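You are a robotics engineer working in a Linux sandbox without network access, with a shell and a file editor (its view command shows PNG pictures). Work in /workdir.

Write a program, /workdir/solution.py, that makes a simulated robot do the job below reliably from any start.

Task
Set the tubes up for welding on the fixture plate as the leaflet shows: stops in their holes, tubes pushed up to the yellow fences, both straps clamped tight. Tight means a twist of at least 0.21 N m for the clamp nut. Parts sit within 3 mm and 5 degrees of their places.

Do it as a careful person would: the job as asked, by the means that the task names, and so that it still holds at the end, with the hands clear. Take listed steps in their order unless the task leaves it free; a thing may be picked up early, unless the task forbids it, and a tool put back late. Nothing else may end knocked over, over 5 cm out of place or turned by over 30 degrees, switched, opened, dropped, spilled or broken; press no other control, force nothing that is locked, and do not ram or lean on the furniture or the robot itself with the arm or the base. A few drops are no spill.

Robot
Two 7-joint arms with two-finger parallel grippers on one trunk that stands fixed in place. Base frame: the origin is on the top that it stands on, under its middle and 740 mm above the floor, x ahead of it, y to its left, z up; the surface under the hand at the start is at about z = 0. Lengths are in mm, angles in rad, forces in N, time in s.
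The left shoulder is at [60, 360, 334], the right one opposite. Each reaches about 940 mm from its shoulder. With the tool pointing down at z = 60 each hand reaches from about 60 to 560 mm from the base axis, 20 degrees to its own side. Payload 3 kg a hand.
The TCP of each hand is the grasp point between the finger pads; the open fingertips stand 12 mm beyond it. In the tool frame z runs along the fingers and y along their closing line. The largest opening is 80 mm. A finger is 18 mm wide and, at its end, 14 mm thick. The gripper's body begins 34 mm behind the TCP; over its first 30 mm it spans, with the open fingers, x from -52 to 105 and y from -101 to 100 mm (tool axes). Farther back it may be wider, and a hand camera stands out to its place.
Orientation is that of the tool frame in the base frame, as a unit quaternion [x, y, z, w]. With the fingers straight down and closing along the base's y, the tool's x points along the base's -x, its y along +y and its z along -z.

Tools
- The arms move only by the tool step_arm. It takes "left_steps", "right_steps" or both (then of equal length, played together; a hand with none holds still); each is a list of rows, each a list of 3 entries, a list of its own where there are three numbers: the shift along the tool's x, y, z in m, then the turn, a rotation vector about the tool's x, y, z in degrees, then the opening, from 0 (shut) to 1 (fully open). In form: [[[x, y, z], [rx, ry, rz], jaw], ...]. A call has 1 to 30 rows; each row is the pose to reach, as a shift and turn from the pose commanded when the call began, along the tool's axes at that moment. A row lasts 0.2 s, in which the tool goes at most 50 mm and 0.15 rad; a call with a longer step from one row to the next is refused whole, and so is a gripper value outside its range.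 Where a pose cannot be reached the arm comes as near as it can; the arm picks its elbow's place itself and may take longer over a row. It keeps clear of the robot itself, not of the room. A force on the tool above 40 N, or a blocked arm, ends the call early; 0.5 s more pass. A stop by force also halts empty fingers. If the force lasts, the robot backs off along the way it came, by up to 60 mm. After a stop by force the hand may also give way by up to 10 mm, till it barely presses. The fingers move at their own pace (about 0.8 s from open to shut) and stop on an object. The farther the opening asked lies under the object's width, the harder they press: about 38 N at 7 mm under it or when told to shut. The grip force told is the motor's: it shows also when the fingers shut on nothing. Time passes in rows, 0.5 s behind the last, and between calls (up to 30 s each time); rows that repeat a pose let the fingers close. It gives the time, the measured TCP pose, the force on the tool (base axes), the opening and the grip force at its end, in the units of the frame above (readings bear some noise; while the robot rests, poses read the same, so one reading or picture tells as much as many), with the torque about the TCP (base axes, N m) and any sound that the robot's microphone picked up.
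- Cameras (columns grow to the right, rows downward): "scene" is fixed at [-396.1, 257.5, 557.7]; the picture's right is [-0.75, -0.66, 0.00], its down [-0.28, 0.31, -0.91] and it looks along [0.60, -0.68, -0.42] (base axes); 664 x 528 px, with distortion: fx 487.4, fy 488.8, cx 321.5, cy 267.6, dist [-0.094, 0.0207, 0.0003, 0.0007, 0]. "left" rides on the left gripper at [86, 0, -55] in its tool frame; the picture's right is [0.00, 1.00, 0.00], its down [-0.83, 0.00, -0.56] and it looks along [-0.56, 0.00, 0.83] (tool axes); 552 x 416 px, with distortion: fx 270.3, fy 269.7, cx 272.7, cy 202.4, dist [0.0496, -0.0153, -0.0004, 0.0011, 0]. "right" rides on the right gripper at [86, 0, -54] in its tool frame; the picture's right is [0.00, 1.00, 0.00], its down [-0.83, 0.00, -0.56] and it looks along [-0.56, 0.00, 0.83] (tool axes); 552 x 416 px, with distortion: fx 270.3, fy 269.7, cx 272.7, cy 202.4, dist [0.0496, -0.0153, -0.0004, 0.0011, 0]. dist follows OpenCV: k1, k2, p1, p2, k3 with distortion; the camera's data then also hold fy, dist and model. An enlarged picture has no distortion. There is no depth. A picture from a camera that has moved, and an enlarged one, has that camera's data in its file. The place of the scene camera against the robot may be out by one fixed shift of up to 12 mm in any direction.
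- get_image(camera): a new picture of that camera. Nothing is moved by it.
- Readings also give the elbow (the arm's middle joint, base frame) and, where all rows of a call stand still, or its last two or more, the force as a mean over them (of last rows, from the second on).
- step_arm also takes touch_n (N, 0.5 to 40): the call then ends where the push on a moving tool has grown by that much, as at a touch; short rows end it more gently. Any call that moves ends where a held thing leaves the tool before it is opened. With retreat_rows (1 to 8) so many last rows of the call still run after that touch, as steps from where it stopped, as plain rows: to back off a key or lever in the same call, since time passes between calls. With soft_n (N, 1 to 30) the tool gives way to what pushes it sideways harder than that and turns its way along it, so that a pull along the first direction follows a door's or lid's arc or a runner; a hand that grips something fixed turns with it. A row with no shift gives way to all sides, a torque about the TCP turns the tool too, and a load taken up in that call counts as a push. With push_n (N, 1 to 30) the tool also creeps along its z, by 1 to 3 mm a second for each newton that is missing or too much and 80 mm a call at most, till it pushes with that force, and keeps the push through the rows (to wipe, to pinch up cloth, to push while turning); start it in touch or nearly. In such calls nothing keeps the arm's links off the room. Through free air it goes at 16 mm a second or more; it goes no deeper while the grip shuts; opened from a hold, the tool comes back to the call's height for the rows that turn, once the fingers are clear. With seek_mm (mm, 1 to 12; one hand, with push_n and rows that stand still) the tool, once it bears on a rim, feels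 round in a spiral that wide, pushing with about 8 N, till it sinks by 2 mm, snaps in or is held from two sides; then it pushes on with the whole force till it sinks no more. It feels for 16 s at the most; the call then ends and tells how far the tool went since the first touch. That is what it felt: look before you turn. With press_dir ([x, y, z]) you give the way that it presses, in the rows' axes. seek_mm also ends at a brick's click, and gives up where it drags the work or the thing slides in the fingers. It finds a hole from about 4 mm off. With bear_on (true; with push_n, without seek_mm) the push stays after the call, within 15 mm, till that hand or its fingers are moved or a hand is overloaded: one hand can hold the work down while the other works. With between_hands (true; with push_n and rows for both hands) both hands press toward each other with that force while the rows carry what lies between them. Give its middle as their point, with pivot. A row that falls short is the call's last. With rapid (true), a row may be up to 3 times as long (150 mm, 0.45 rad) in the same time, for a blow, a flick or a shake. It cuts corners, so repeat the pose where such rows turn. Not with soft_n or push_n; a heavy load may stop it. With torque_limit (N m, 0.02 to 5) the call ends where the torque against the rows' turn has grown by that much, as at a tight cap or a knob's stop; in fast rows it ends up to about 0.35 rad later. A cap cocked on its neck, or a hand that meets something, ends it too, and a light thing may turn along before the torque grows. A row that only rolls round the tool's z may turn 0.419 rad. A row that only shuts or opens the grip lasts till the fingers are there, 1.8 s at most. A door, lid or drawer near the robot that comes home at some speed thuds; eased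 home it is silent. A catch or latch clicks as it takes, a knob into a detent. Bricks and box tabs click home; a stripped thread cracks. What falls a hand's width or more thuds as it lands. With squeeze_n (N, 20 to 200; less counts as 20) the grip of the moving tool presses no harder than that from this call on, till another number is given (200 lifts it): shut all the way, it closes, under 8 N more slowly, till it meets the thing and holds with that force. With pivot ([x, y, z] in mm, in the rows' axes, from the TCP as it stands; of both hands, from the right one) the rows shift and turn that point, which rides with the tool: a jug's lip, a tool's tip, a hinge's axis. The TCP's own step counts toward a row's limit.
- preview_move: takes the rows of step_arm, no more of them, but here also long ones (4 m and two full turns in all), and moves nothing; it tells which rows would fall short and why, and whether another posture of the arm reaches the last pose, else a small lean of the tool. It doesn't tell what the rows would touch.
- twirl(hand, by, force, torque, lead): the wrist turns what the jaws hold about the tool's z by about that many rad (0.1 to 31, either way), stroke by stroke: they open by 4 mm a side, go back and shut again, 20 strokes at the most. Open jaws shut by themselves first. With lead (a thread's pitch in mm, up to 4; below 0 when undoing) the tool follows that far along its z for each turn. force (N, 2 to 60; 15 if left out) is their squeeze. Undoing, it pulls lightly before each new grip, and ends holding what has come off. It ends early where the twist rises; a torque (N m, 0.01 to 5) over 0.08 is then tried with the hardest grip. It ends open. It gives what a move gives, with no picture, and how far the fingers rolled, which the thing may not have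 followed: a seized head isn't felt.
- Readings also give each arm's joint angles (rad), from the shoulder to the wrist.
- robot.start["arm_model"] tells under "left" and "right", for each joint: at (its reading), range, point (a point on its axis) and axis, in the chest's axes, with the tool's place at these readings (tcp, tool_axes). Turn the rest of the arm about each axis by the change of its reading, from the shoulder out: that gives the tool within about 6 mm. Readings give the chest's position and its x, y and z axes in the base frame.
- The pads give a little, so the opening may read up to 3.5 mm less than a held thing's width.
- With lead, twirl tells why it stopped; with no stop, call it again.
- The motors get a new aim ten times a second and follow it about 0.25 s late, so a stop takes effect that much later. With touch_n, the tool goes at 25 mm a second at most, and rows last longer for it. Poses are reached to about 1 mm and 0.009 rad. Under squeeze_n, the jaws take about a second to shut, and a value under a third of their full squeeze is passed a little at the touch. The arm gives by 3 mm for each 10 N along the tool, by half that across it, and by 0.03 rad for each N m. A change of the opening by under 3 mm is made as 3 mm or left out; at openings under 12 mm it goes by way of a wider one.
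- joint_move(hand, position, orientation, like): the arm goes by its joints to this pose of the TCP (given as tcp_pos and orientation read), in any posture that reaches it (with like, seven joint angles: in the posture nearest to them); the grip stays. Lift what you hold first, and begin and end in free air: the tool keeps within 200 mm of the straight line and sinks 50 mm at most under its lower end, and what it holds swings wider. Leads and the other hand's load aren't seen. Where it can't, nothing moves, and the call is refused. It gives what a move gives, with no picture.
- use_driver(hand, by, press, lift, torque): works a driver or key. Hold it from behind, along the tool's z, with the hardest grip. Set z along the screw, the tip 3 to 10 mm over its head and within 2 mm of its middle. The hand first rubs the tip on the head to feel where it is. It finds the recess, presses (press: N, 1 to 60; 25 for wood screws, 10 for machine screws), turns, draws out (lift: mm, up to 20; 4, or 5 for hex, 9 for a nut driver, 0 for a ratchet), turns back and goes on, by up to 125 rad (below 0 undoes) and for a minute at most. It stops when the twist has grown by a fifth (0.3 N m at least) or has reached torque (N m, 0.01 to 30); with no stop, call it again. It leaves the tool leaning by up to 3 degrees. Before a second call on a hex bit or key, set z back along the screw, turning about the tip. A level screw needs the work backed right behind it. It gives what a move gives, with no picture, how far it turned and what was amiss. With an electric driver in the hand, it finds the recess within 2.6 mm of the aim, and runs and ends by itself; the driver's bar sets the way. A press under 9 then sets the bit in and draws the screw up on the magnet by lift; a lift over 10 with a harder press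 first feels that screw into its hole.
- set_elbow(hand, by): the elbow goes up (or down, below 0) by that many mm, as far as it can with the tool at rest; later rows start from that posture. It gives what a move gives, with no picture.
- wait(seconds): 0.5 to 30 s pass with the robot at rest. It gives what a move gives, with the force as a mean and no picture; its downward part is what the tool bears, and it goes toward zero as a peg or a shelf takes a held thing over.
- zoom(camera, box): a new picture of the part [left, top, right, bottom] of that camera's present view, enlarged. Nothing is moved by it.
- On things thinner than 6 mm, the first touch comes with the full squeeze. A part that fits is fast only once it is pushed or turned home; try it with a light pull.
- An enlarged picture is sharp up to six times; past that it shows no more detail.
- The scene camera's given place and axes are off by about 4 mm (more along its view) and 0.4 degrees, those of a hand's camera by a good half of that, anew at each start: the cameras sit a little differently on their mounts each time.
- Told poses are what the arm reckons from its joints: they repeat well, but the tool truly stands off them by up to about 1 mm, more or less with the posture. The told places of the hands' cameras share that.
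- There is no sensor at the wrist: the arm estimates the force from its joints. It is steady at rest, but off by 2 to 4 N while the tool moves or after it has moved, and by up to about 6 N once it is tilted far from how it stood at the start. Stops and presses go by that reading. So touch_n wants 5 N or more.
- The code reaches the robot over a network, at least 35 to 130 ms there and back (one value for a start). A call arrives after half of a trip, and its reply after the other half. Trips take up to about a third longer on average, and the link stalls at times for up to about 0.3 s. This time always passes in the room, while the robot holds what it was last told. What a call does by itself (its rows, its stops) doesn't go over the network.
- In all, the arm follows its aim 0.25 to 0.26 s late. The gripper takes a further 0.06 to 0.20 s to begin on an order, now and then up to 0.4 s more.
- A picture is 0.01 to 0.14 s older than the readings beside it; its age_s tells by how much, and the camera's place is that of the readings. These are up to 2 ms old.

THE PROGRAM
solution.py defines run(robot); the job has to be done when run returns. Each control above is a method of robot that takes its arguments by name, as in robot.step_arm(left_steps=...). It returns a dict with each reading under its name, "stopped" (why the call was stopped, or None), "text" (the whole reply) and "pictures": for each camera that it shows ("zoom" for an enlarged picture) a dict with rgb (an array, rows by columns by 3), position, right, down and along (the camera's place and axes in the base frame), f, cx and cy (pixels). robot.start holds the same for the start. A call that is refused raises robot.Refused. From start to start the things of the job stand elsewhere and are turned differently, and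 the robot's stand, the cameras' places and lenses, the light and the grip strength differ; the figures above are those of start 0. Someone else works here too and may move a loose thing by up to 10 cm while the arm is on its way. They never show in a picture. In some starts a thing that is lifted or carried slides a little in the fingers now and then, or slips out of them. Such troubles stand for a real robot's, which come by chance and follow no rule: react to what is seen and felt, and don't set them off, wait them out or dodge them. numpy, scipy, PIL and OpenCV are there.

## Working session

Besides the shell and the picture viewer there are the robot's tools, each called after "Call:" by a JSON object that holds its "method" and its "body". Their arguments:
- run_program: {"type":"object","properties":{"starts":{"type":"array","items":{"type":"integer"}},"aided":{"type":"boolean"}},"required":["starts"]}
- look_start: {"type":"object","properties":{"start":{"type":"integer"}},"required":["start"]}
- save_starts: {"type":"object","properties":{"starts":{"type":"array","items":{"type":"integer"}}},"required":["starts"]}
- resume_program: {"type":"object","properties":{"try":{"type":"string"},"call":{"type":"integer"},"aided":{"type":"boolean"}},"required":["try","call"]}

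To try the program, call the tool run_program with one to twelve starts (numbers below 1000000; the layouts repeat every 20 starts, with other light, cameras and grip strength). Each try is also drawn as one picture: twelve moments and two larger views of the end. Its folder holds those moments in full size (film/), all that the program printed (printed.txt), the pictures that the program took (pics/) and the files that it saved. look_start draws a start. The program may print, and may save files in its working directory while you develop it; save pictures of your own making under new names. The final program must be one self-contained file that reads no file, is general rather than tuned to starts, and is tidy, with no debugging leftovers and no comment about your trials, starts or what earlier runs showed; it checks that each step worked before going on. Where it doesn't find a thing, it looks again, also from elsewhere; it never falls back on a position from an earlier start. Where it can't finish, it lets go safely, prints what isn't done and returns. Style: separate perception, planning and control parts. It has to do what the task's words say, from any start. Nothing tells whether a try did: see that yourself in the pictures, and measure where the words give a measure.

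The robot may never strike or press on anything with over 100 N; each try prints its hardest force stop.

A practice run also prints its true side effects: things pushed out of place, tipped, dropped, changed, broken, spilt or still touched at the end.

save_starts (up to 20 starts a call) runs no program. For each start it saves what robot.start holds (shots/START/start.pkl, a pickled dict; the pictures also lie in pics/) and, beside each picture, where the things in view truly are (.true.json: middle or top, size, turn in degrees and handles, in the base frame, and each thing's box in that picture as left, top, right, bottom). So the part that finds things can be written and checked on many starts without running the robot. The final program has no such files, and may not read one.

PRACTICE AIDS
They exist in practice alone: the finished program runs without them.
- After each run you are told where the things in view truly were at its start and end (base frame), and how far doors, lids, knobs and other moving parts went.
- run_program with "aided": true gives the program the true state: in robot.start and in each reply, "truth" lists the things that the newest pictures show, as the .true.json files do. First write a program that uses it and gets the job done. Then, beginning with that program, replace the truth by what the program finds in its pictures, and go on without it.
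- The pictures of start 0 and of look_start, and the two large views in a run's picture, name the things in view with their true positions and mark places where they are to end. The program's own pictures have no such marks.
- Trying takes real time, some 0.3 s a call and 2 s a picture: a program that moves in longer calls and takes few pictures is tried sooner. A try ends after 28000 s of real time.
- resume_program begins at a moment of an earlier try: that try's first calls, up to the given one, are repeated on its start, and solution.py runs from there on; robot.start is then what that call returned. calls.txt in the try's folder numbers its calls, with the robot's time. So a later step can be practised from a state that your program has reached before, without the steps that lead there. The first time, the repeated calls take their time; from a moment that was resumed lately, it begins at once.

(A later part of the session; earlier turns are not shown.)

```bash
cd /workdir && cat src/45_paths.py; cat exp/debug.py; cat tools/dv.py tools/crop.py tools/ck.py tools/lg.sh
```

```text
# ======================================================================================
# Planning: clearances, postures and paths
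# ======================================================================================

FAR = 80.0               # clearances beyond this do not matter
JOINT_WEIGHT = np.array([1.0, 1.0, 0.8, 1.0, 0.6, 0.6, 0.4])
SMOOTH_STEP = np.array([0.8, 0.3, 0.8, 0.3, 0.5, 0.4, 0.35])
NO_LOAD = np.zeros((0, 4))
TRAVEL_ROOM = 28.0
EXPLORATIONS = 1200
UNFOLDED = np.array([1.9, 1.3])      # angles of the elbow and of the wrist
ANY_LOOSE_PART = block((-2000, 2000), (-2000, 2000), (-100, 25))


def clearances(balls, solids):
    """For each stack of balls, its least distance to each of the solids."""
    points, radius = balls[..., :3], balls[..., 3]
    columns, reach = np.ascontiguousarray(points.transpose(0, 2, 1)), radius.max(initial=0) + FAR
    low, high = columns.min(2) - reach, columns.max(2) + reach
    room = np.full((len(balls), len(solids)), FAR)
    for k, solid in enumerate(solids):
        lower, upper = solid.bounds()
        near = ((high > lower) & (low < upper)).all(1)
        if near.any():
            room[near, k] = (solid.distance(points[near]) - radius[near]).min(1)
    return room


def clearance(balls, solids):
    return clearances(balls, solids).min(1, initial=FAR)


def hand_clearance(tools, opening, solids):
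    """Least distance of the hand from the solids, at each tool pose."""
    balls = carried(hand_balls(opening, True), np.array([t.p for t in tools]),
                    np.array([t.R for t in tools]))
    return clearance(balls, solids)


def posture_room(joints, solids):
    """A measure in mm of how freely the arm stands: joint limits, itself and the room."""
    arm = Postures(joints)
    links = arm.link_balls()
    moving = np.concatenate([links[:, :-len(ELBOW_BALLS)], arm.on_tool(COARSE_HAND_BALLS)], 1)
    return np.minimum.reduce([250 * (arm.joint_room() - 0.03), arm.self_room(moving),
                              clearance(links, solids) - 12])


def joint_distance(a, b):
    return np.linalg.norm((a - b) * JOINT_WEIGHT, axis=-1)


def awkwardness(joints):
    """Grows as the elbow leaves its place above the shoulder and as the base turns back."""
    elbow = Postures(joints).elbow - SHOULDER
    return 0.01 * (327 - elbow[:, 2]) + np.maximum(np.abs(joints[:, [0, 2]]) - 1.5, 0).sum(1)


def postures_along(tools, solids):
    """Postures at the first pose from which the arm can pass smoothly through the rest.

    Returns them with the least room that is left on the way.
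    """
    joints, room = None, None
    for tool in reversed(tools):
        here = inverse_kinematics(tool)
        if not len(here):
            return here, np.zeros(0)
        free = posture_room(here, solids)
        if joints is not None:
            follows = (np.abs(here[:, None] - joints[None]) < SMOOTH_STEP).all(-1)
            free = np.minimum(free, np.where(follows, room[None], -1.0).max(1))
        joints, room = here[free > 0], free[free > 0]
        if not len(joints):
            break
    return joints, room


def roll_range(joints, opening, solids):
    """By how much the hand is free to roll back and on about its own axis."""
    rolls = np.arange(-36, 37) / 10
    arm = Postures(joints + np.outer(rolls, np.eye(7)[6]))
    room = np.minimum.reduce([
        clearance(arm.on_tool(hand_balls(opening, True)), solids + ROBOT_SOLIDS),
        arm.self_room(arm.on_tool(COARSE_HAND_BALLS)),
        np.minimum(arm.q - JOINT_LOW, JOINT_HIGH - arm.q)[:, 6] * 10 - 7])
    blocked = np.r_[-3.7, rolls[room < min(2.0, room[36])], 3.7]
    return blocked[blocked < 0].max() + 0.1, blocked[blocked > 0].min() - 0.1


class PathFinder:
    """Finds a joint-space path through free air for the arm and what it holds."""

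    def __init__(self, solids, opening, load, start, goal):
        self.solids = [s for s in solids if s not in ROBOT_SOLIDS] + [ANY_LOOSE_PART]
        self.shape = np.vstack([hand_balls(opening, False), load])
        self.start, self.goal = start, goal
        self.ends = [(q, *(v[0] for v in self.room(Postures(q)))) for q in (start, goal)]
        self.rng = np.random.default_rng(0)

    def room(self, arm):
        everything = np.concatenate([arm.on_tool(self.shape), arm.link_balls()], 1)
        own = np.minimum(arm.self_room(everything[:, :-len(ELBOW_BALLS)]),
                         clearance(everything, ROBOT_SOLIDS))
        return clearances(everything, self.solids), own

    def allowed(self, joints):
        """Which postures keep their distance; near the path's ends, as much as those do."""
        arm = Postures(joints)
        room, own = self.room(arm)
        wanted, wanted_own = TRAVEL_ROOM, 3.0
        for end, end_room, end_own in self.ends:
            away = joint_distance(arm.q, end)
            wanted = np.minimum(wanted, end_room - 3 - 0.3 * abs(end_room) + 20 * away[:, None])
            wanted_own = np.minimum(wanted_own, end_own - 1 + 10 * away)
        return ((room >= wanted).all(1) & (own >= wanted_own) & (arm.joint_room() > 0.02)
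                & (arm.R[:, 2, 2] < -0.2) & (arm.p[:, 2] < 560))

    @staticmethod
    def line(a, b):
        return np.linspace(a, b, int(np.abs(b - a).max() / 0.04) + 2)[1:]

    def is_clear(self, a, b):
        line = self.line(a, b)
        return self.allowed(line[::-5]).all() and self.allowed(line).all()

    def random_posture(self, spread):
        """One near the direct way, with the arm unfolded more or less."""
        joints = self.start + np.clip(self.rng.uniform(-0.3, 1.3), 0, 1) * (self.goal - self.start)
        joints[[3, 5]] += self.rng.uniform(-0.5, 1, 2).clip(0) * (UNFOLDED - joints[[3, 5]])
        return np.clip(joints + self.rng.normal(0, spread, 7), JOINT_LOW + 0.1, JOINT_HIGH - 0.1)

    def via_points(self, count):
        """Postures round the direct way, with the tool lifted and drawn away from the foot."""
        found = [self.start]
        for _ in range(count):
            joints = self.random_posture(0.15)
            tool = Postures(joints).tool()
            tool.p += unit((tool.p - SHOULDER) * (1, 1, 0)) * self.rng.uniform(-40, 80)
            tool.p[2] = max(tool.p[2], 90) + self.rng.uniform(0, 100)
            options = inverse_kinematics(tool, joints[6] + np.linspace(-0.6, 0.6, 7))
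            if len(options):
                found.append(options[joint_distance(options, joints).argmin()])
        return list(np.array(found)[self.allowed(np.array(found))][1:])

    def grow(self, tree, target):
        """Extends a tree of branches toward a posture; True if it gets there."""
        branch = tree[joint_distance(np.array([b[-1] for b in tree]), target).argmin()]
        line = self.line(branch[-1], target)
        for begin in range(0, len(line), 8):
            piece = line[begin:begin + 8]
            free = np.cumprod(self.allowed(piece)).sum()
            if free:
                branch = branch + [piece[free - 1]]
                tree.append(branch)
            if free < len(piece):
                return False
        return True

    def explore(self):
        """Grows trees from both ends till they meet; returns the postures on the way."""
        one, other = [[self.start]], [[self.goal]]
        for _ in range(EXPLORATIONS):
            one, other = sorted((other, one), key=len) if self.rng.random() < 0.7 else (other, one)
            self.grow(one, self.random_posture(self.rng.uniform(0.1, 0.9)))
            if self.grow(other, one[-1][-1]):
                return one[-1][1:] + other[-1][1:-1]
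        return []

    def shortest(self, vias):
        """The shortest chain of clear legs over some of the via points, or None."""
        nodes, checked = np.array([self.start, self.goal] + vias), {}
        cost = joint_distance(nodes[:, None], nodes[None]) + 0.25
        while True:
            _, before = dijkstra(cost, indices=0, return_predecessors=True)
            if before[1] < 0:
                return None
            chain = [1]
            while chain[0] != 0:
                chain.insert(0, before[chain[0]])
            for i, j in zip(chain, chain[1:]):
                if (i, j) not in checked:
                    checked[i, j] = self.is_clear(nodes[i], nodes[j])
                if not checked[i, j]:
                    cost[i, j] = cost[j, i] = 0
                    break
            else:
                return [q for i, j in zip(chain, chain[1:]) for q in split_leg(nodes[i], nodes[j])]

    def find(self):
        """The way points of a clear path, or None."""
        return (self.shortest([]) or self.shortest(self.via_points(40))
                or self.shortest(self.explore()))


def split_leg(a, b):
    """Way points of a leg, so close that the tool strays little from the lines between them."""
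    p = Postures(np.linspace(a, b, 9)).p
    line = unit(p[-1] - p[0] + 1e-6)
    stray = np.linalg.norm(np.cross(p - p[0], line), axis=1).max()
    if stray < 130 and p[:, 2].min() > min(p[0, 2], p[-1, 2]) - 30:
        return [b]
    return split_leg(a, (a + b) / 2) + split_leg((a + b) / 2, b)



# ---- development only: logging to log.txt and saving of views ----
import pickle, time, builtins
np.set_printoptions(precision=2,suppress=True,linewidth=200)
_log=open('log.txt','w'); _J=[None]; _n=[0]
def log(*a):
    j=_J[0]; builtins.print('%4.0f'%(j.hand.reply.get('clock',0) if j else 0),*a,file=_log,flush=True)
def print(*a):
    log('PRINT',*a)
    if a[0][:1].isupper(): builtins.print(a[0][:130])
def _wrap(cls,name,before=None,after=None):
    f=getattr(cls,name) if cls else globals()[name]
    def g(*a,**k):
        if before: before(*a,**k)
        t=time.time(); r=f(*a,**k)
        if after: after(r,time.time()-t,*a,**k)
        return r
    setattr(cls,name,g) if cls else globals().__setitem__(name,g)
def _why(a): return re.sub(r'stopped |\(right hand\)|; the commanded pose.*|the force on the tool ','',a.reply['stopped'] or '')[:170]+' '.join(re.findall(r'[^\n]*out of reach[^\n]*',a.reply['text']))[:150]
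def _pitch(t): return round(float(np.degrees(np.arccos(-t.R[2,2].clip(-1,1))*np.sign(t.R[2,0]))))
def _tool(t): return '(%.0f,%.0f,%.1f y%d p%d)'%(*t.p,np.degrees(np.arctan2(-t.R[0,1],t.R[1,1])),_pitch(t))
def _keep(v,dt,h,p):
    _n[0]+=1; v.n=_n[0]; d=dict(p); d.update(tool_p=h.pose.p,tool_R=h.pose.R,q=h.joints,opening=h.opening,mount=h.mount,wood=h.wood)
    j=_J[0]; d['parts']=[(x.kind.name,x.pose.p,x.pose.R,x.seat is not None) for x in j.scene.parts]; d['plate']=j.scene.plate and (j.scene.plate.p,j.scene.plate.R)
    d['held']=h.held and (h.held.kind.name,h.held.pose.p,h.held.pose.R)
    pickle.dump(d,open('v%03d.pkl'%_n[0],'wb'))
_wrap(Job,'run',lambda j:_J.__setitem__(0,j)); _wrap(Hand,'view_of',after=_keep)
_wrap(Lookout,'take_stock',after=lambda r,dt,l,v:log('stock v%d'%_n[0],'%.0fs'%dt,[len(l.scene.loose(k)) for k in KINDS],'plate',l.scene.plate.p,'clutter',[c.pose.p.round().tolist() for c in l.scene.clutter if c.pose.p[1]<l.scene.plate.p[1]+330]))
_SEATS=STOP_SEATS+[FAR_TUBE_SEAT,NEAR_TUBE_SEAT]+SHORT_TUBE_SEATS+STRAP_SEATS+NUT_SEATS
def _dump(j):
    sc=j.scene; P=lambda p:(p.p,p.R); S=lambda l:[(P(s.pose),s.half,s.rounding) for s in l]
    return dict(plate=P(sc.plate),furniture=S(sc.furniture),clutter=S(sc.clutter),bench=sc.bench,bare=sc.bare,mount=j.hand.mount,wood=j.hand.wood,clock=j.hand.reply.get('clock'),
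        parts=[(KINDS.index(p.kind),P(p.pose),p.seat and [s is p.seat for s in _SEATS].index(True),p.done) for p in sc.parts])
def _load(j,d):
    sc=j.scene; S=lambda l:[Solid(Pose(*p),h,r) for p,h,r in l]
    sc.plate=Pose(*d['plate']); sc.furniture=S(d['furniture']); sc.clutter=S(d['clutter']); sc.bench=d['bench']; sc.bare=d['bare']; j.hand.mount=d['mount']; j.hand.wood=d['wood']
    sc.parts=[Part(KINDS[k],Pose(*p),None if s is None else _SEATS[s],*dn) for k,p,s,*dn in d['parts']]
_ck=[0]
def _checkpoint(j,k,s):
    _ck[0]+=1; log('== put_in',k.name,s.p,'ck%d'%_ck[0]); pickle.dump(_dump(j),open('ck%d.pkl'%_ck[0],'wb'))
_wrap(Job,'put_in',_checkpoint); _wrap(Job,'tighten',lambda j,k,s:log('== tighten'))
if 'CHECKPOINT' in globals():
    import base64
    Lookout.first_survey=lambda l:_load(_J[0],pickle.loads(base64.b64decode(CHECKPOINT)))
    rest_left_arm=lambda robot:None
_wrap(Job,'pick',lambda j,t:log('pick',t.part,'cost %.1f %.1f %.1f'%(t.grip.cost,t.pick.cost,t.place.cost),_tool(t.pick.tool),'->',_tool(t.place.tool),'open',t.pick.opening,t.place.opening),lambda r,dt,j,t:log('  picked w',j.hand.opening,'F',j.hand.force))
_wrap(None,'settle',after=lambda r,dt,p,v,s,*a:len(v)<3 and log('  settle v%d'%v[0].n,p.kind.name,'m %.2f s %.2f'%(r.match,r.seen),'d',r.part.pose.p-p.pose.p,'at',r.part.pose.p,'e %.2f'%r.ends))
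_wrap(None,'fit_held',after=lambda r,dt,p,v:log('  held v%d'%v[0].n,'m %.2f s %.2f'%(r.match,r.seen),'d',(r.part.pose.p-p.pose.p)@v[0].tool.R,'deg',np.degrees(Rotation.from_matrix(r.part.pose.R@p.pose.R.T).as_rotvec()@v[0].tool.R),'e %.2f'%r.ends))
_wrap(None,'plate_shift',after=lambda r,dt,v,s:log('  shift',r[:2]))
_wrap(Hand,'descend',after=lambda r,dt,h,w,*a,**k:log('  descend gap %.1f'%r,'off',(h.pose.p-w[-1].p)[:2],'cmd',h.commanded.p-w[-1].p,'deg %.2f'%np.degrees(np.linalg.norm(h.pose.twist_to(w[-1])[3:])),'F',h.force,_why(h)))
_wrap(Hand,'bear_down',after=lambda r,dt,h,*a,**k:log('  bear',r,k,h.pose.p,'F',h.force,_why(h)))
_wrap(Lookout,'inspect',after=lambda r,dt,l,p,*a:log('  inspect v%d'%_n[0],p.kind.name,l.scene.plate.inverse()(p.pose.p)-(p.seat.p if p.seat else 0),'deg %.2f'%np.degrees(wrap(p.pose.yaw-l.scene.plate.yaw,np.pi/2))))
_wrap(Job,"shove",lambda j,s,**b:log("shove",b,s.station.opening,s.part,s.target.p-s.part.pose.p,_tool(s.station.way[2]),'cost %.1f'%s.station.cost))
_wrap(Job,'rake',lambda j,r:log('rake',r.part,r.stroke.target.p-r.part.pose.p,_tool(r.stroke.station.way[2]),'cost %.1f'%r.stroke.cost))
_wrap(Job,'drag',lambda j,s:log('drag',s.part,s.target.p-s.part.pose.p,_tool(s.station.way[2]),'cost %.1f'%s.station.cost))
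_wrap(Arm,'play',after=lambda r,dt,a,p,**k:((not r and 'push_n' not in k and 'torque_limit' not in k) or k.get('touch_n',0)>10) and log('  play',r,a.pose.p,'want',p[-1].p,'F',a.force,_why(a)))
_wrap(Arm,'swing_to',after=lambda r,dt,a,q,*x:(not r or np.abs(a.joints-q).max()>0.2) and log('  swing',r,q,a.joints,a.reply['stopped']))
_wrap(Planner,'freeing',after=lambda r,dt,pl,p,*a:log('freeing',p,type(r).__name__,r and r.part,'%.0fs'%dt))
_wrap(Hand,'roll',after=lambda r,dt,h,c,a,*x,**k:'torque_limit' in k and (h.reply['stopped'] or abs(r-a)>0.1 or a<2) and log('  roll %.2f of %.2f'%(r,a),h.pose.p,'T',h.torque[2],k['torque_limit'],_why(h)[:50]))
_wrap(Job,'tighten',after=lambda r,dt,j,k,s:log('  tight',j.hand.pose.p,j.hand.joints))
_wrap(Lookout,'review_seats',after=lambda r,dt,l,v:log('  review v%d'%_n[0],r,' '.join('%s(%.1f,%.1f,%.1f)'%(p.kind.name[:2],*(l.scene.plate.inverse()(p.pose.p)-p.seat.p)[:2],np.degrees(l.scene.off_seat(p,p.seat)[2])) for p in l.scene.parts if p.seat and not p.kind.is_round)))
_wrap(Hand,'creep',after=lambda r,dt,h,g,d,l:log('  creep left %.2f'%((g.p-h.pose.p)@d),'cmd %.2f'%((g.p-h.commanded.p)@d),'deg %.2f'%np.degrees(g.R[2]@g.twist_to(h.pose)[3:]),'F',h.force))
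import sys; sys.path.insert(0,'/workdir/tools')
from tp import *
KN={k.name:k for k in KINDS}
def getv(run,n):
    d=pickle.load(open(glob.glob(f'/workdir/runs/{run}*')[0]+'/v%03d.pkl'%n,'rb'))
    v=View(d,Pose(d['tool_p'],d['tool_R']),d['opening'],d['wood'],d['mount']); v.d=d
    v.parts=[Part(KN[k],Pose(p,R),s or None) for k,p,R,s in d['parts']]
    v.plate=d['plate'] and Pose(*d['plate'])
    v.held=d['held'] and Part(KN[d['held'][0]],v.tool@Pose(*d['held'][1:]))
    return v
def big(v,parts,k=2):
    im=cv2.resize(v.rgb[:,:,::-1].clip(0,255).astype(np.uint8),None,fx=k,fy=k,interpolation=cv2.INTER_CUBIC)
    m=cv2.resize(v.open,None,fx=k,fy=k); im[(m>0.2)&(m<0.8)]=(255,0,255)
    for p,c in parts:
        for u in (v.project(part_edges(p,v.eye).points)+0.5)*k-0.5: cv2.circle(im,(int(u[0]+.5),int(u[1]+.5)),1,c,-1)
    return im
if __name__=='__main__':
    ims=[]
    for n in sys.argv[2:]:
        v=getv(sys.argv[1],int(n)); ims.append(cv2.resize(big(v,[(p,(0,255,0)) for p in v.parts]+([(v.held,(0,255,255))] if v.held else []),k=1 if len(sys.argv)>4 else 2),(552,416) if len(sys.argv)>4 else (828,624),interpolation=cv2.INTER_AREA))
    w=3 if len(ims)>4 else 2
    ims+=[ims[0]*0]*(-len(ims)%w)
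    cv2.imwrite('/workdir/v/t.png',np.vstack([np.hstack(ims[i:i+w]) for i in range(0,len(ims),w)]))
import sys; sys.path.insert(0,'/workdir/tools')
from dv import *
def crop(v,P,r=60,k=3,parts=True):
    u=v.project(np.array(P,float)[None])[0].astype(int); im=big(v,[(p,(0,255,0)) for p in v.parts] if parts else [],k=k); im=cv2.copyMakeBorder(im,r*k,r*k,r*k,r*k,0); u=np.clip(u,0,(551,415))*k+r*k
    return im[u[1]-r*k:u[1]+r*k,u[0]-r*k:u[0]+r*k]
if __name__=='__main__':
    P=eval(sys.argv[2]); ims=[crop(getv(sys.argv[1],int(n)),P,45) for n in sys.argv[3:]]; cv2.imwrite('/workdir/v/t.png',np.hstack(ims))
import sys,pickle,time,glob; sys.path.insert(0,'/workdir'); sys.path.insert(0,'/workdir/tools')
import core; from core import *
np.set_printoptions(precision=2,suppress=True,linewidth=170)
_SEATS=STOP_SEATS+[FAR_TUBE_SEAT,NEAR_TUBE_SEAT]+SHORT_TUBE_SEATS+STRAP_SEATS+NUT_SEATS
def ck(run,n):
    d=pickle.load(open(glob.glob(f'/workdir/runs/{run}*')[0]+f'/ck{n}.pkl','rb')); sc=Scene(); S=lambda l:[Solid(Pose(*p),h,r) for p,h,r in l]
    sc.plate=Pose(*d['plate']); sc.furniture=S(d['furniture']); sc.clutter=S(d['clutter']); sc.bench=d['bench']; sc.bare=d['bare']
    sc.parts=[Part(KINDS[k],Pose(*p),None if s is None else _SEATS[s],*dn) for k,p,s,*dn in d['parts']]
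    return sc
def _pitch(t): return round(float(np.degrees(np.arccos(-t.R[2,2].clip(-1,1))*np.sign(t.R[2,0]))))
def tl(t): return '(%.0f,%.0f,%.0f y%d p%d)'%(*t.p,np.degrees(np.arctan2(-t.R[0,1],t.R[1,1])),_pitch(t))
def targets(sc,seat): return [(sc.plate@seat.shifted(s),c) for s,c in drop_points(seat)]
#!/bin/bash
# lg.sh RUN FROM TO : log lines between two times
awk -v a=${2:-0} -v b=${3:-99999} '$1>=a && $1<=b' /workdir/runs/$1*/log.txt | grep -v "  shift\|swing True" | cut -c1-${4:-170}
```

```bash
cd /workdir && export OMP_NUM_THREADS=1; grep -n "creep\|inspect\|review\|PRINT\|shove\|== put" runs/035_start73/log.txt | cut -c1-170 | sed -n 1,90p
```

```text
2:  44 == put_in stop [-150.     0.    11.5] ck1
10:  85 == put_in stop [-150.  -200.    11.5] ck2
18: 110 == put_in stop [-50.  -50.   11.5] ck3
26: 138 == put_in stop [ -50.  -100.    11.5] ck4
36: 168 == put_in stop [ -50.  -200.    11.5] ck5
46: 198 == put_in stop [ -50.  -250.    11.5] ck6
54: 224 == put_in long tube [ 25.5 -99.5  12.5] ck7
64: 259   inspect v27 long tube [-21.17 -10.58   0.  ] deg -0.19
65: 259 shove {} 0.0 the long tube at (369, -475) [ 0.04 10.65 -0.  ] (369,-631,39.1 y89 p0) cost 0.1
69: 268 PRINT Looking again: the fingers met something beside the long tube at (369, -475).
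70: 299   review v33 True lo(-39.8,-13.4,0.3)
74: 316   inspect v34 long tube [-16.17 -61.91   0.  ] deg 0.04
77: 318   inspect v35 long tube [-16.03 -61.93   0.  ] deg -0.17
80: 320   inspect v36 long tube [-15.96 -61.89   0.  ] deg -0.13
83: 321   inspect v37 long tube [-16.02 -62.     0.  ] deg -0.14
86: 323   inspect v38 long tube [-16.01 -61.95   0.  ] deg -0.17
89: 324   inspect v39 long tube [-15.92 -61.98   0.  ] deg -0.12
92: 325   inspect v40 long tube [-16.03 -62.     0.  ] deg -0.15
93: 325 PRINT Looking again: the long tube at (374, -527) does not go home.
94: 350   review v46 True lo(-16.4,-61.9,0.1)
98: 365   inspect v47 long tube [-16.06 -61.96   0.  ] deg -0.14
99: 365 shove {} 0.0 the long tube at (374, -526) [ 0.15 61.99 -0.  ] (374,-682,39.1 y89 p0) cost 0.2
104: 387   inspect v48 long tube [-14.5   -0.29  -0.  ] deg -0.18
105: 387 shove {} 0.0 the long tube at (376, -465) [14.49 -0.05  0.  ] (345,-465,39.1 y0 p0) cost 0.5
110: 410   inspect v49 long tube [-0.2  -0.48 -0.  ] deg -0.28
111: 410 == put_in long tube [-123.5  -99.5   12.5] ck8
123: 453   inspect v52 long tube [20.12 -9.33  0.  ] deg 0.21
124: 453 shove {'firmly': False} 66 the long tube at (262, -474) [-21.92  -0.    -0.  ] (287,-465,39.1 y-179 p0) cost 1.2
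127: 469   creep left -0.47 cmd -0.81 deg -0.00 F [ 1.9  1.5 -1.1]
130: 476   inspect v53 long tube [-2.93 -9.51  0.  ] deg 0.40
134: 490   review v56 True lo(-0.2,-0.6,0.1) lo(-2.5,-9.6,0.0)
135: 490 == put_in short tube [-49.   25.5  12.5] ck9
144: 524 == put_in short tube [-49.  -75.   12.5] ck10
152: 557 == put_in short tube [ -49.  -225.    12.5] ck11
180: 640 PRINT Planning anew: the short tube at (315, -587) is not down in its place.
183: 645   inspect v70 long tube [-1.32 -0.42  0.  ] deg 0.45
184: 645 shove {} 0.0 the long tube at (389, -465) [1.32 0.01 0.  ] (359,-490,39.1 y0 p0) cost 0.8
189: 665   inspect v71 long tube [-1.18 -0.63  0.  ] deg 0.45
190: 665 shove {} 0.0 the long tube at (389, -465) [1.18 0.01 0.  ] (359,-490,39.1 y0 p0) cost 0.8
195: 685   inspect v72 long tube [-1.4  -0.61  0.  ] deg 0.40
196: 685 shove {} 0.0 the long tube at (389, -465) [1.41 0.01 0.  ] (359,-490,39.1 y0 p0) cost 0.8
201: 705   inspect v73 long tube [-1.4  -0.53  0.  ] deg 0.39
202: 705 shove {} 0.0 the long tube at (389, -465) [1.4  0.01 0.  ] (359,-490,39.1 y0 p0) cost 0.8
207: 726   inspect v74 long tube [-1.38 -0.58  0.  ] deg 0.41
210: 728   inspect v75 long tube [ -0.12 -10.75   0.  ] deg 0.21
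211: 728 shove {'firmly': False} 66 the long tube at (241, -475) [-1.68 -0.   -0.  ] (272,-445,39.1 y-179 p0) cost 0.1
214: 740   creep left -0.07 cmd 0.04 deg -0.00 F [1.7 0.1 0. ]
217: 747   inspect v76 long tube [ -1.78 -10.53   0.  ] deg -0.06
221: 761   review v79 False lo(-0.1,-0.5,0.1) lo(-1.8,-10.8,0.2) sh(0.4,-5.2,0.1) sh(-0.2,0.4,0.1) sh(0.4,1.7,2.8)
222: 761 PRINT Looking again: a part has left its place.
223: 781   review v85 True lo(-0.6,-0.7,0.0) lo(-2.1,-10.6,0.0) sh(0.2,-4.4,0.1) sh(0.3,1.2,0.0) sh(0.2,1.7,2.0)
225: 781 == put_in stop [-150.  -200.    11.5] ck12
228: 799   inspect v86 long tube [ -1.71 -10.77  -0.  ] deg -0.11
229: 799 shove {} 0.0 the long tube at (240, -475) [ 0.02 10.77  0.  ] (239,-636,39.1 y179 p0) cost 0.2
234: 818   inspect v87 long tube [-0.84 -2.09  0.  ] deg 0.04
235: 818 shove {} 0.0 the long tube at (241, -467) [-0.    2.09  0.  ] (238,-627,39.1 y-179 p0) cost 0.5
240: 840   inspect v88 long tube [-0.78 -0.19  0.  ] deg -0.06
261: 907 PRINT Looking again: the short tube at (316, -588) is no longer there.
262: 929   review v97 True lo(-0.4,-0.1,0.0) lo(-1.1,-0.4,0.1) sh(0.4,-2.0,0.1)
264: 929 == put_in stop [-150.  -200.    11.5] ck13
275: 974   inspect v100 long tube [-0.94 -0.17  0.  ] deg 0.05
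286:1013 PRINT Planning anew: the stop at (209, -571) lies otherwise than it seemed.
287:1013 == put_in stop [-150.  -200.    11.5] ck14
290:1018   inspect v104 long tube [-1.54 -0.48  0.  ] deg 0.59
291:1018 shove {} 0.0 the long tube at (240, -465) [1.54 0.02 0.  ] (204,-465,41.0 y-89 p15) cost 1.1
296:1039   inspect v105 long tube [ 0.76 -0.44  0.  ] deg 0.44
297:1039 shove {} 0.0 the long tube at (242, -465) [-0.76 -0.01 -0.  ] (273,-465,39.1 y-179 p0) cost 0.2
302:1056   inspect v106 long tube [-0.23 -0.49  0.  ] deg 0.49
304:1056 PRINT Looking again: no stop can be gripped.
305:1091   review v112 True lo(-0.3,-0.5,0.1) lo(-0.7,-0.5,0.5) sh(0.2,-1.7,0.0)
307:1091 == put_in stop [-150.  -200.    11.5] ck15
310:1107   inspect v113 long tube [-0.19 -0.56  0.  ] deg 0.41
316:1124 PRINT Looking again: the stop sits askew in the fingers.
320:1163   review v122 True lo(0.0,-0.6,0.2) lo(-0.4,-0.4,0.6) sh(0.6,-1.4,0.5)
322:1163 == put_in stop [-150.  -200.    11.5] ck16
325:1178   inspect v123 long tube [-0.21 -0.19  0.  ] deg 0.39
333:1213 == put_in stop [ -50.  -200.    11.5] ck17
349:1271 == put_in stop [ -50.  -250.    11.5] ck18
367:1335   inspect v134 long tube [-1.28 -0.43  0.  ] deg 0.44
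368:1335 shove {} 0.0 the long tube at (389, -465) [1.28 0.01 0.  ] (359,-465,39.1 y0 p0) cost 0.3
373:1354   inspect v135 long tube [-1.34 -0.57  0.  ] deg 0.21
374:1354 shove {} 0.0 the long tube at (389, -465) [1.34 0.01 0.  ] (359,-465,39.1 y0 p0) cost 0.3
379:1374   inspect v136 long tube [-1.37 -0.54  0.  ] deg 0.40
380:1374 shove {} 0.0 the long tube at (389, -465) [1.37 0.01 0.  ] (359,-465,39.1 y0 p0) cost 0.3
385:1392   inspect v137 long tube [-1.39 -0.48  0.  ] deg 0.50
386:1392 shove {} 0.0 the long tube at (389, -465) [1.4  0.01 0.  ] (359,-465,39.1 y0 p0) cost 0.3
391:1411   inspect v138 long tube [-1.3  -0.38  0.  ] deg 0.46
394:1413   inspect v139 long tube [-0.36 -0.53  0.  ] deg 0.40
395:1413 shove {'firmly': False} 66 the long tube at (241, -465) [-1.44 -0.   -0.  ] (272,-465,39.1 y-179 p0) cost 0.2
398:1424   creep left 0.23 cmd 0.20 deg 0.11 F [ 2.   1.  -0.5]
```

```bash
cd /workdir && export OMP_NUM_THREADS=1; ls runs/035_start73/*.pkl | tail -3; python tools/crop.py 035_start73 "(213,-366,35)" 54 55 56 143 144 145
```

```text
runs/035_start73/v174.pkl
runs/035_start73/v175.pkl
runs/035_start73/v176.pkl
```

View /workdir/v/t.png

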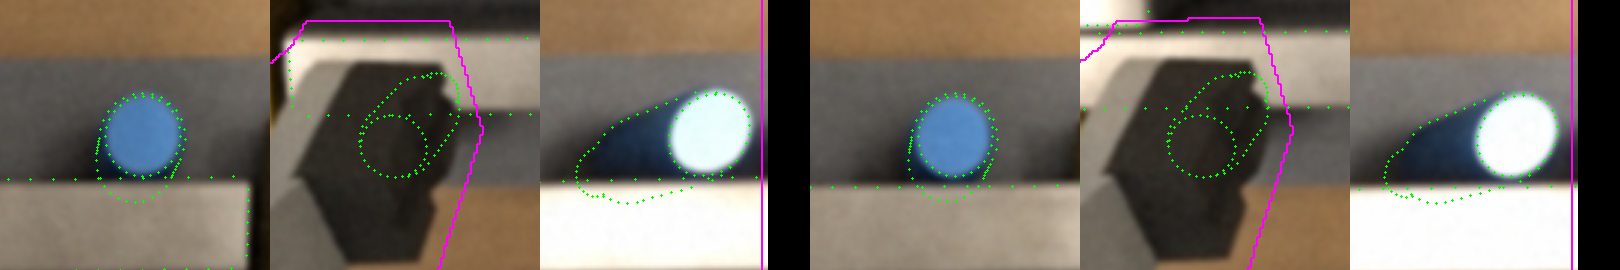

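```bash
cd /workdir && export OMP_NUM_THREADS=1; tools/lg.sh 035_start73 1413 9999 190 | grep -v "held\|picked\|roll" | head -90; python tools/crop.py 035_start73 "(213,-366,35)" 150 152 158 160 174 176
```

```text
1413   settle v139 long tube m 0.94 s 1.00 d [0.08 0.02 0.  ] at [ 241.34 -464.7    32.56] e 1.00
1413   inspect v139 long tube [-0.36 -0.53  0.  ] deg 0.40
1413 shove {'firmly': False} 66 the long tube at (241, -465) [-1.44 -0.   -0.  ] (272,-465,39.1 y-179 p0) cost 0.2
1422   descend gap 0.8 off [-0.04 -0.17] cmd [0.34 0.07 0.06] deg 0.20 F [ 0.2  0.9 -0.4] 
1424   play True [ 262.7 -464.8   39.4] want [ 262.37 -464.53   39.06] F [ 0.9  1.1 -1.1] 
1424   creep left 0.23 cmd 0.20 deg 0.11 F [ 2.   1.  -0.5]
1432   settle v140 long tube m 0.92 s 1.00 d [0.52 0.34 0.  ] at [ 240.19 -464.73   32.56] e 1.00
1432   inspect v140 long tube [-1.19 -0.55  0.  ] deg -0.07
1432 shove {'firmly': False} 66 the long tube at (240, -465) [-0.61 -0.   -0.  ] (271,-465,39.1 y-179 p0) cost 0.1
1441   descend gap -0.1 off [0.26 0.43] cmd [-0.15  0.57 -0.24] deg 0.34 F [ 0.9  0.4 -0.9] 
1442   play True [ 262.1 -464.4   38.7] want [ 262.37 -464.53   39.06] F [ 0.8  0.2 -0.6] 
1444   creep left 0.23 cmd 0.11 deg 0.11 F [ 0.3  0.5 -0.8]
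1451   settle v141 long tube m 0.88 s 1.00 d [0.52 0.11 0.  ] at [ 240.19 -464.98   32.56] e 1.00
1451   inspect v141 long tube [-1.35 -0.55  0.  ] deg 0.05
1451 shove {'firmly': False} 66 the long tube at (240, -465) [-0.45 -0.   -0.  ] (271,-465,39.1 y-179 p0) cost 0.1
1461   descend gap -0.3 off [ 0.63 -0.67] cmd [ 0.17 -0.23 -0.34] deg 0.36 F [-0.7  0.8 -0.8] 
1462   play True [ 262.9 -464.4   39.5] want [ 262.37 -464.53   39.06] F [ 0.7 -0.1 -1.6] 
1463   creep left 0.33 cmd 0.20 deg 0.11 F [ 0.9 -0.1 -0.4]
1470   settle v142 long tube m 0.89 s 1.00 d [0.37 0.17 0.  ] at [ 240.04 -464.91   32.56] e 1.00
1470   inspect v142 long tube [-1.52 -0.42  0.  ] deg 0.00
1484   review v145 True lo(-0.2,-0.7,0.1) lo(-1.6,-0.5,0.1) sh(-0.1,-1.9,0.2)
1484 == put_in short tube [-49.  -75.   12.5] ck19
1484 pick the short tube at (309, -191) cost 1.4 0.3 1.9 (285,-191,20.1 y0 p0) -> (291,-440,40.1 y0 p0) open 41.0 41.0
1494   settle v146 short tube m 1.00 s 1.00 d [-0.16 -0.91  0.  ] at [ 308.54 -191.59   12.56] e 1.00
1499   descend gap -0.2 off [-0.34 -0.32] cmd [ 0.04  0.32 -0.24] deg 0.35 F [-0.2  0.8 -0.8] 
1518   descend gap -0.0 off [-0.34 -0.16] cmd [-0.46 -0.23 -0.29] deg 0.51 F [ 0.6  2.3 -1.8] 
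1521 == put_in short tube [ -49.  -225.    12.5] ck20
1521 pick the short tube at (501, -119) cost 1.4 0.3 1.9 (477,-119,20.1 y0 p0) -> (291,-590,40.1 y0 p0) open 41.0 41.0
1528   settle v148 short tube m 1.00 s 1.00 d [-0.55 -1.21  0.  ] at [ 500.02 -120.51   12.56] e 1.00
1532   descend gap -0.6 off [-0.22 -0.05] cmd [-0.28 -0.05 -0.54] deg 0.25 F [-0.5  0.  -1.1] 
1548   descend gap 0.2 off [0.1 0.2] cmd [-0.    0.1  -0.25] deg 0.35 F [ 0.2  0.  -2.5] 
1564   review v152 True lo(-0.1,-0.6,0.1) lo(-2.0,-1.7,0.1) sh(0.4,-3.4,0.4) sh(-0.0,-0.8,0.1) sh(-1.3,0.5,0.2)
1568   settle v153 short tube m 1.00 s 1.00 d [-0.56  0.    0.  ] at [ 315.8  -342.88   32.56] e 0.60
1568   inspect v153 short tube [-0.15 -3.41 -0.  ] deg 0.60
1568 shove {} 0.0 the short tube at (316, -343) [-0.04  3.4  -0.  ] (339,-378,46.1 y-179 p0) cost 1.5
1579   descend gap 0.3 off [-0.31 -0.09] cmd [-0.09  0.29 -0.14] deg 0.03 F [ 1.   1.8 -1.1] 
1580   play True [ 338.3 -365.7   46.5] want [ 338.37 -364.6    46.06] F [-0.3 -4.   0.8] 
1588   settle v154 short tube m 1.00 s 1.00 d [ 0.37 -0.31  0.  ] at [ 316.16 -339.85   32.56] e 0.60
1588   inspect v154 short tube [-0.02 -0.44 -0.  ] deg 0.17
1591   settle v155 long tube m 1.00 s 0.96 d [0.29 0.27 0.  ] at [ 239.8  -465.97   32.56] e 1.00
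1591   inspect v155 long tube [-1.91 -1.54 -0.  ] deg 0.27
1591 shove {} 0.0 the long tube at (240, -466) [-0.01  1.53  0.  ] (237,-627,39.1 y-179 p0) cost 0.5
1600   descend gap 0.1 off [0.29 0.08] cmd [ 0.01 -0.18 -0.34] deg 0.41 F [0.5 1.  0.2] 
1601   play True [ 237.5 -617.3   39.5] want [ 237.26 -614.86   39.06] F [-1.  -5.3  1.3] 
1608   settle v156 long tube m 0.92 s 0.96 d [ 0.11 -0.02  0.  ] at [ 239.67 -464.57   32.56] e 1.00
1608   inspect v156 long tube [-1.87 -0.34  0.  ] deg 0.26
1608 shove {} 0.0 the long tube at (240, -465) [1.87 0.01 0.  ] (204,-465,41.0 y-89 p15) cost 1.1
1619   descend gap 0.1 off [0.29 0.04] cmd [ 0.01 -0.14  0.08] deg 0.11 F [ 0.5  0.5 -0.5] 
1621   play True [ 215.  -464.6   41.8] want [ 216.18 -464.98   40.98] F [-3.6 -0.5  0.6] 
1628   settle v157 long tube m 0.91 s 0.88 d [0.22 0.72 0.  ] at [ 241.69 -464.15   32.56] e 1.00
1628   inspect v157 long tube [-0.1  -0.21  0.  ] deg -0.14
1643   review v160 True lo(-0.1,-0.7,0.2) lo(-0.3,-0.2,0.2) sh(0.4,-0.8,0.0) sh(0.1,-0.8,0.1) sh(-0.1,0.4,0.1)
1643 == put_in strap [-50.   0.  31.] ck21
1643 pick the strap at (91, -649) cost 0.0 0.3 0.2 (91,-649,14.1 y90 p0) -> (315,-365,59.1 y0 p0) open 38.0 38.0
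1650   settle v161 strap m 1.00 s 1.00 d [ 0.23  0.69 -0.  ] at [  91.58 -648.12    6.06] e 1.00
1654   descend gap -0.2 off [0.12 0.02] cmd [-0.32 -0.01 -0.34] deg 0.49 F [ 0.7  1.5 -1.4] 
1674   play False [ 315.  -365.2   59.5] want [ 315.38 -364.98   59.  ] F [0.8 1.5 1.4] in row 13 : changed by as much as was asked
1676   play True [ 315.1 -365.2   59.5] want [ 315.38 -364.98   59.  ] F [ 0.8  1.5 -1.5] 
1676   descend gap 0.2 off [-0.09  0.04] cmd [ 0.19  0.26 -0.3 ] deg 0.13 F [ 0.8  1.5 -1.5] 
1679 == put_in strap [ -50. -150.   31.] ck22
1679 pick the strap at (450, -710) cost 0.0 0.4 0.7 (450,-710,14.1 y-2 p0) -> (315,-515,59.1 y-179 p0) open 38.0 38.0
1683   settle v163 strap m 1.00 s 1.00 d [-0.71  0.23 -0.  ] at [ 449.31 -709.7     6.06] e 1.00
1688   descend gap 0.1 off [ 0.39 -0.1 ] cmd [-0.29  0.1   0.16] deg 0.12 F [ 0.7 -1.3 -0.9] 
1703   descend gap -0.2 off [-0.06  0.37] cmd [-0.24  0.23 -0.09] deg 0.36 F [ 1.6  0.  -0.8] 
1721   review v167 True lo(-0.2,-0.6,0.1) lo(-0.4,-0.2,0.1) sh(0.0,-1.0,0.0) sh(0.2,-0.8,0.1) sh(-0.0,0.4,0.2) st(-0.6,-0.4,0.4) st(0.4,1.1,0.4)
1721 == put_in nut [-50.   0.  43.] ck23
1721 pick the nut at (504, -408) cost 0.0 0.3 0.7 (504,-408,14.1 y0 p0) -> (315,-365,78.8 y-104 p0) open 46.0 46.0
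1727   settle v168 nut m 1.00 s 1.00 d [-0.14 -0.15 -0.  ] at [ 503.62 -408.59    6.06] e 0.60
1732   descend gap 0.3 off [0.08 0.09] cmd [-0.08  0.21 -0.04] deg 0.00 F [ 1.4  0.5 -1.3] 
1745   descend gap -0.0 off [0.54 0.37] cmd [ 0.36  0.13 -0.17] deg 0.07 F [-1.7  1.2  0.4] 
1758 == tighten
1762   settle v170 nut m 0.81 s 1.00 d [0.29 0.17 0.  ] at [ 315.26 -364.87   70.16] e 0.60
1766   descend gap 0.4 off [-0.46  0.27] cmd [0.06 0.24 0.16] deg 0.42 F [0.  2.6 0.4] 
1912   tight [ 315.6 -365.2   71.1] [-0.91  0.38  1.13  2.76  2.1  -0.41 -1.9 ]
1914 == put_in nut [ -50. -150.   43.] ck24
1914 pick the nut at (474, -663) cost 0.0 0.4 1.0 (474,-663,14.1 y135 p0) -> (315,-515,78.8 y-29 p0) open 46.0 46.0
1921   settle v171 nut m 0.91 s 1.00 d [ 0.63 -0.13  0.  ] at [ 474.88 -663.18    6.06] e 0.60
1926   descend gap -0.4 off [-0.08 -0.22] cmd [-0.02 -0.38 -0.54] deg 0.35 F [ 1.2  0.9 -1.8] 
1937   descend gap 0.5 off [-0.1  -0.23] cmd [-0.1  -0.07 -0.15] deg 0.47 F [ 0.5  1.2 -0.4] 
1948 == tighten
1951   settle v173 nut m 0.69 s 1.00 d [ 0.04 -0.06  0.  ] at [ 315.01 -515.1    70.16] e 0.60
1956   descend gap 0.4 off [-0.71  0.1 ] cmd [-0.49  0.1  -0.04] deg 0.29 F [ 0.4  1.2 -2.6] 
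2109   tight [ 315.3 -514.9   70.7] [-1.97 -0.46  1.78  2.9   1.29  0.47 -2.05]
2124   review v176 True lo(-0.0,-0.6,0.1) lo(-0.3,-0.3,0.1) sh(-0.1,-1.0,0.0) sh(0.1,-0.8,0.2) sh(0.1,0.4,0.2) st(-0.7,-0.2,0.4) st(0.4,0.9,0.4)
2124 PRINT The tubes are set up and both straps are clamped.
```

View /workdir/v/t.png

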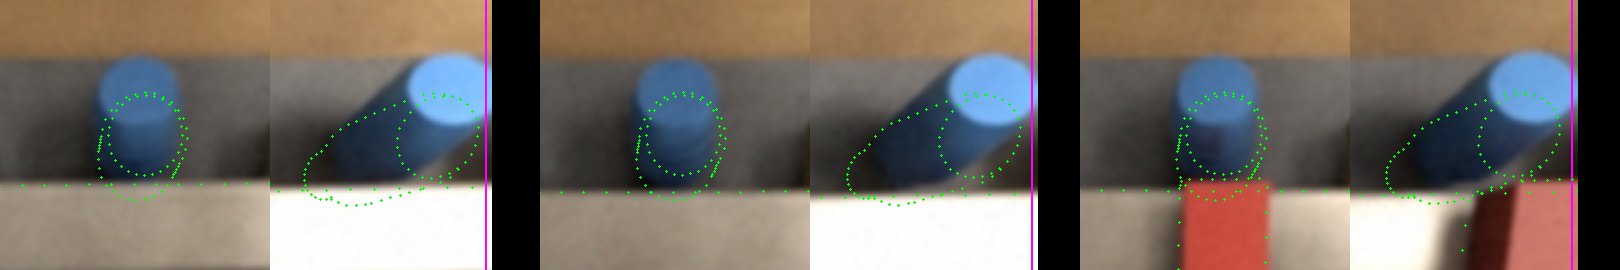

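```bash
cd /workdir && export OMP_NUM_THREADS=1; tools/lg.sh 035_start73 1484 1564 190; grep -n "shift" runs/035_start73/log.txt | awk '$0 ~ /15[0-6][0-9] /' ; python tools/dv.py 035_start73 147 148 149 150
```

```text
1484   review v145 True lo(-0.2,-0.7,0.1) lo(-1.6,-0.5,0.1) sh(-0.1,-1.9,0.2)
1484 == put_in short tube [-49.  -75.   12.5] ck19
1484 pick the short tube at (309, -191) cost 1.4 0.3 1.9 (285,-191,20.1 y0 p0) -> (291,-440,40.1 y0 p0) open 41.0 41.0
1494   settle v146 short tube m 1.00 s 1.00 d [-0.16 -0.91  0.  ] at [ 308.54 -191.59   12.56] e 1.00
1499   descend gap -0.2 off [-0.34 -0.32] cmd [ 0.04  0.32 -0.24] deg 0.35 F [-0.2  0.8 -0.8] 
1502   picked w 25.1 F [ 0.8  0.9 -3.5]
1512   held v147 m 1.00 s 0.38 d [ 0.27 -0.01  0.48] deg [-0.   -0.33 -0.03] e 1.00
1518   descend gap -0.0 off [-0.34 -0.16] cmd [-0.46 -0.23 -0.29] deg 0.51 F [ 0.6  2.3 -1.8] 
1521 == put_in short tube [ -49.  -225.    12.5] ck20
1521 pick the short tube at (501, -119) cost 1.4 0.3 1.9 (477,-119,20.1 y0 p0) -> (291,-590,40.1 y0 p0) open 41.0 41.0
1528   settle v148 short tube m 1.00 s 1.00 d [-0.55 -1.21  0.  ] at [ 500.02 -120.51   12.56] e 1.00
1532   descend gap -0.6 off [-0.22 -0.05] cmd [-0.28 -0.05 -0.54] deg 0.25 F [-0.5  0.  -1.1] 
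1535   picked w 25.1 F [-0.2  0.8 -2.4]
1542   held v149 m 1.00 s 0.38 d [ 0.21 -0.06  0.44] deg [-0.01 -0.25  0.03] e 1.00
1548   descend gap 0.2 off [0.1 0.2] cmd [-0.    0.1  -0.25] deg 0.35 F [ 0.2  0.  -2.5] 
1564   review v152 True lo(-0.1,-0.6,0.1) lo(-2.0,-1.7,0.1) sh(0.4,-3.4,0.4) sh(-0.0,-0.8,0.1) sh(-1.3,0.5,0.2)
426:1512   shift [-0.42  0.28]
434:1542   shift [-0.3  -0.31]
436:1564   shift [0.17 0.11]
437:1564   shift [0.1  0.17]
438:1564   shift [-0.03  0.1 ]
441:1568   shift [-0.02  0.06]
```

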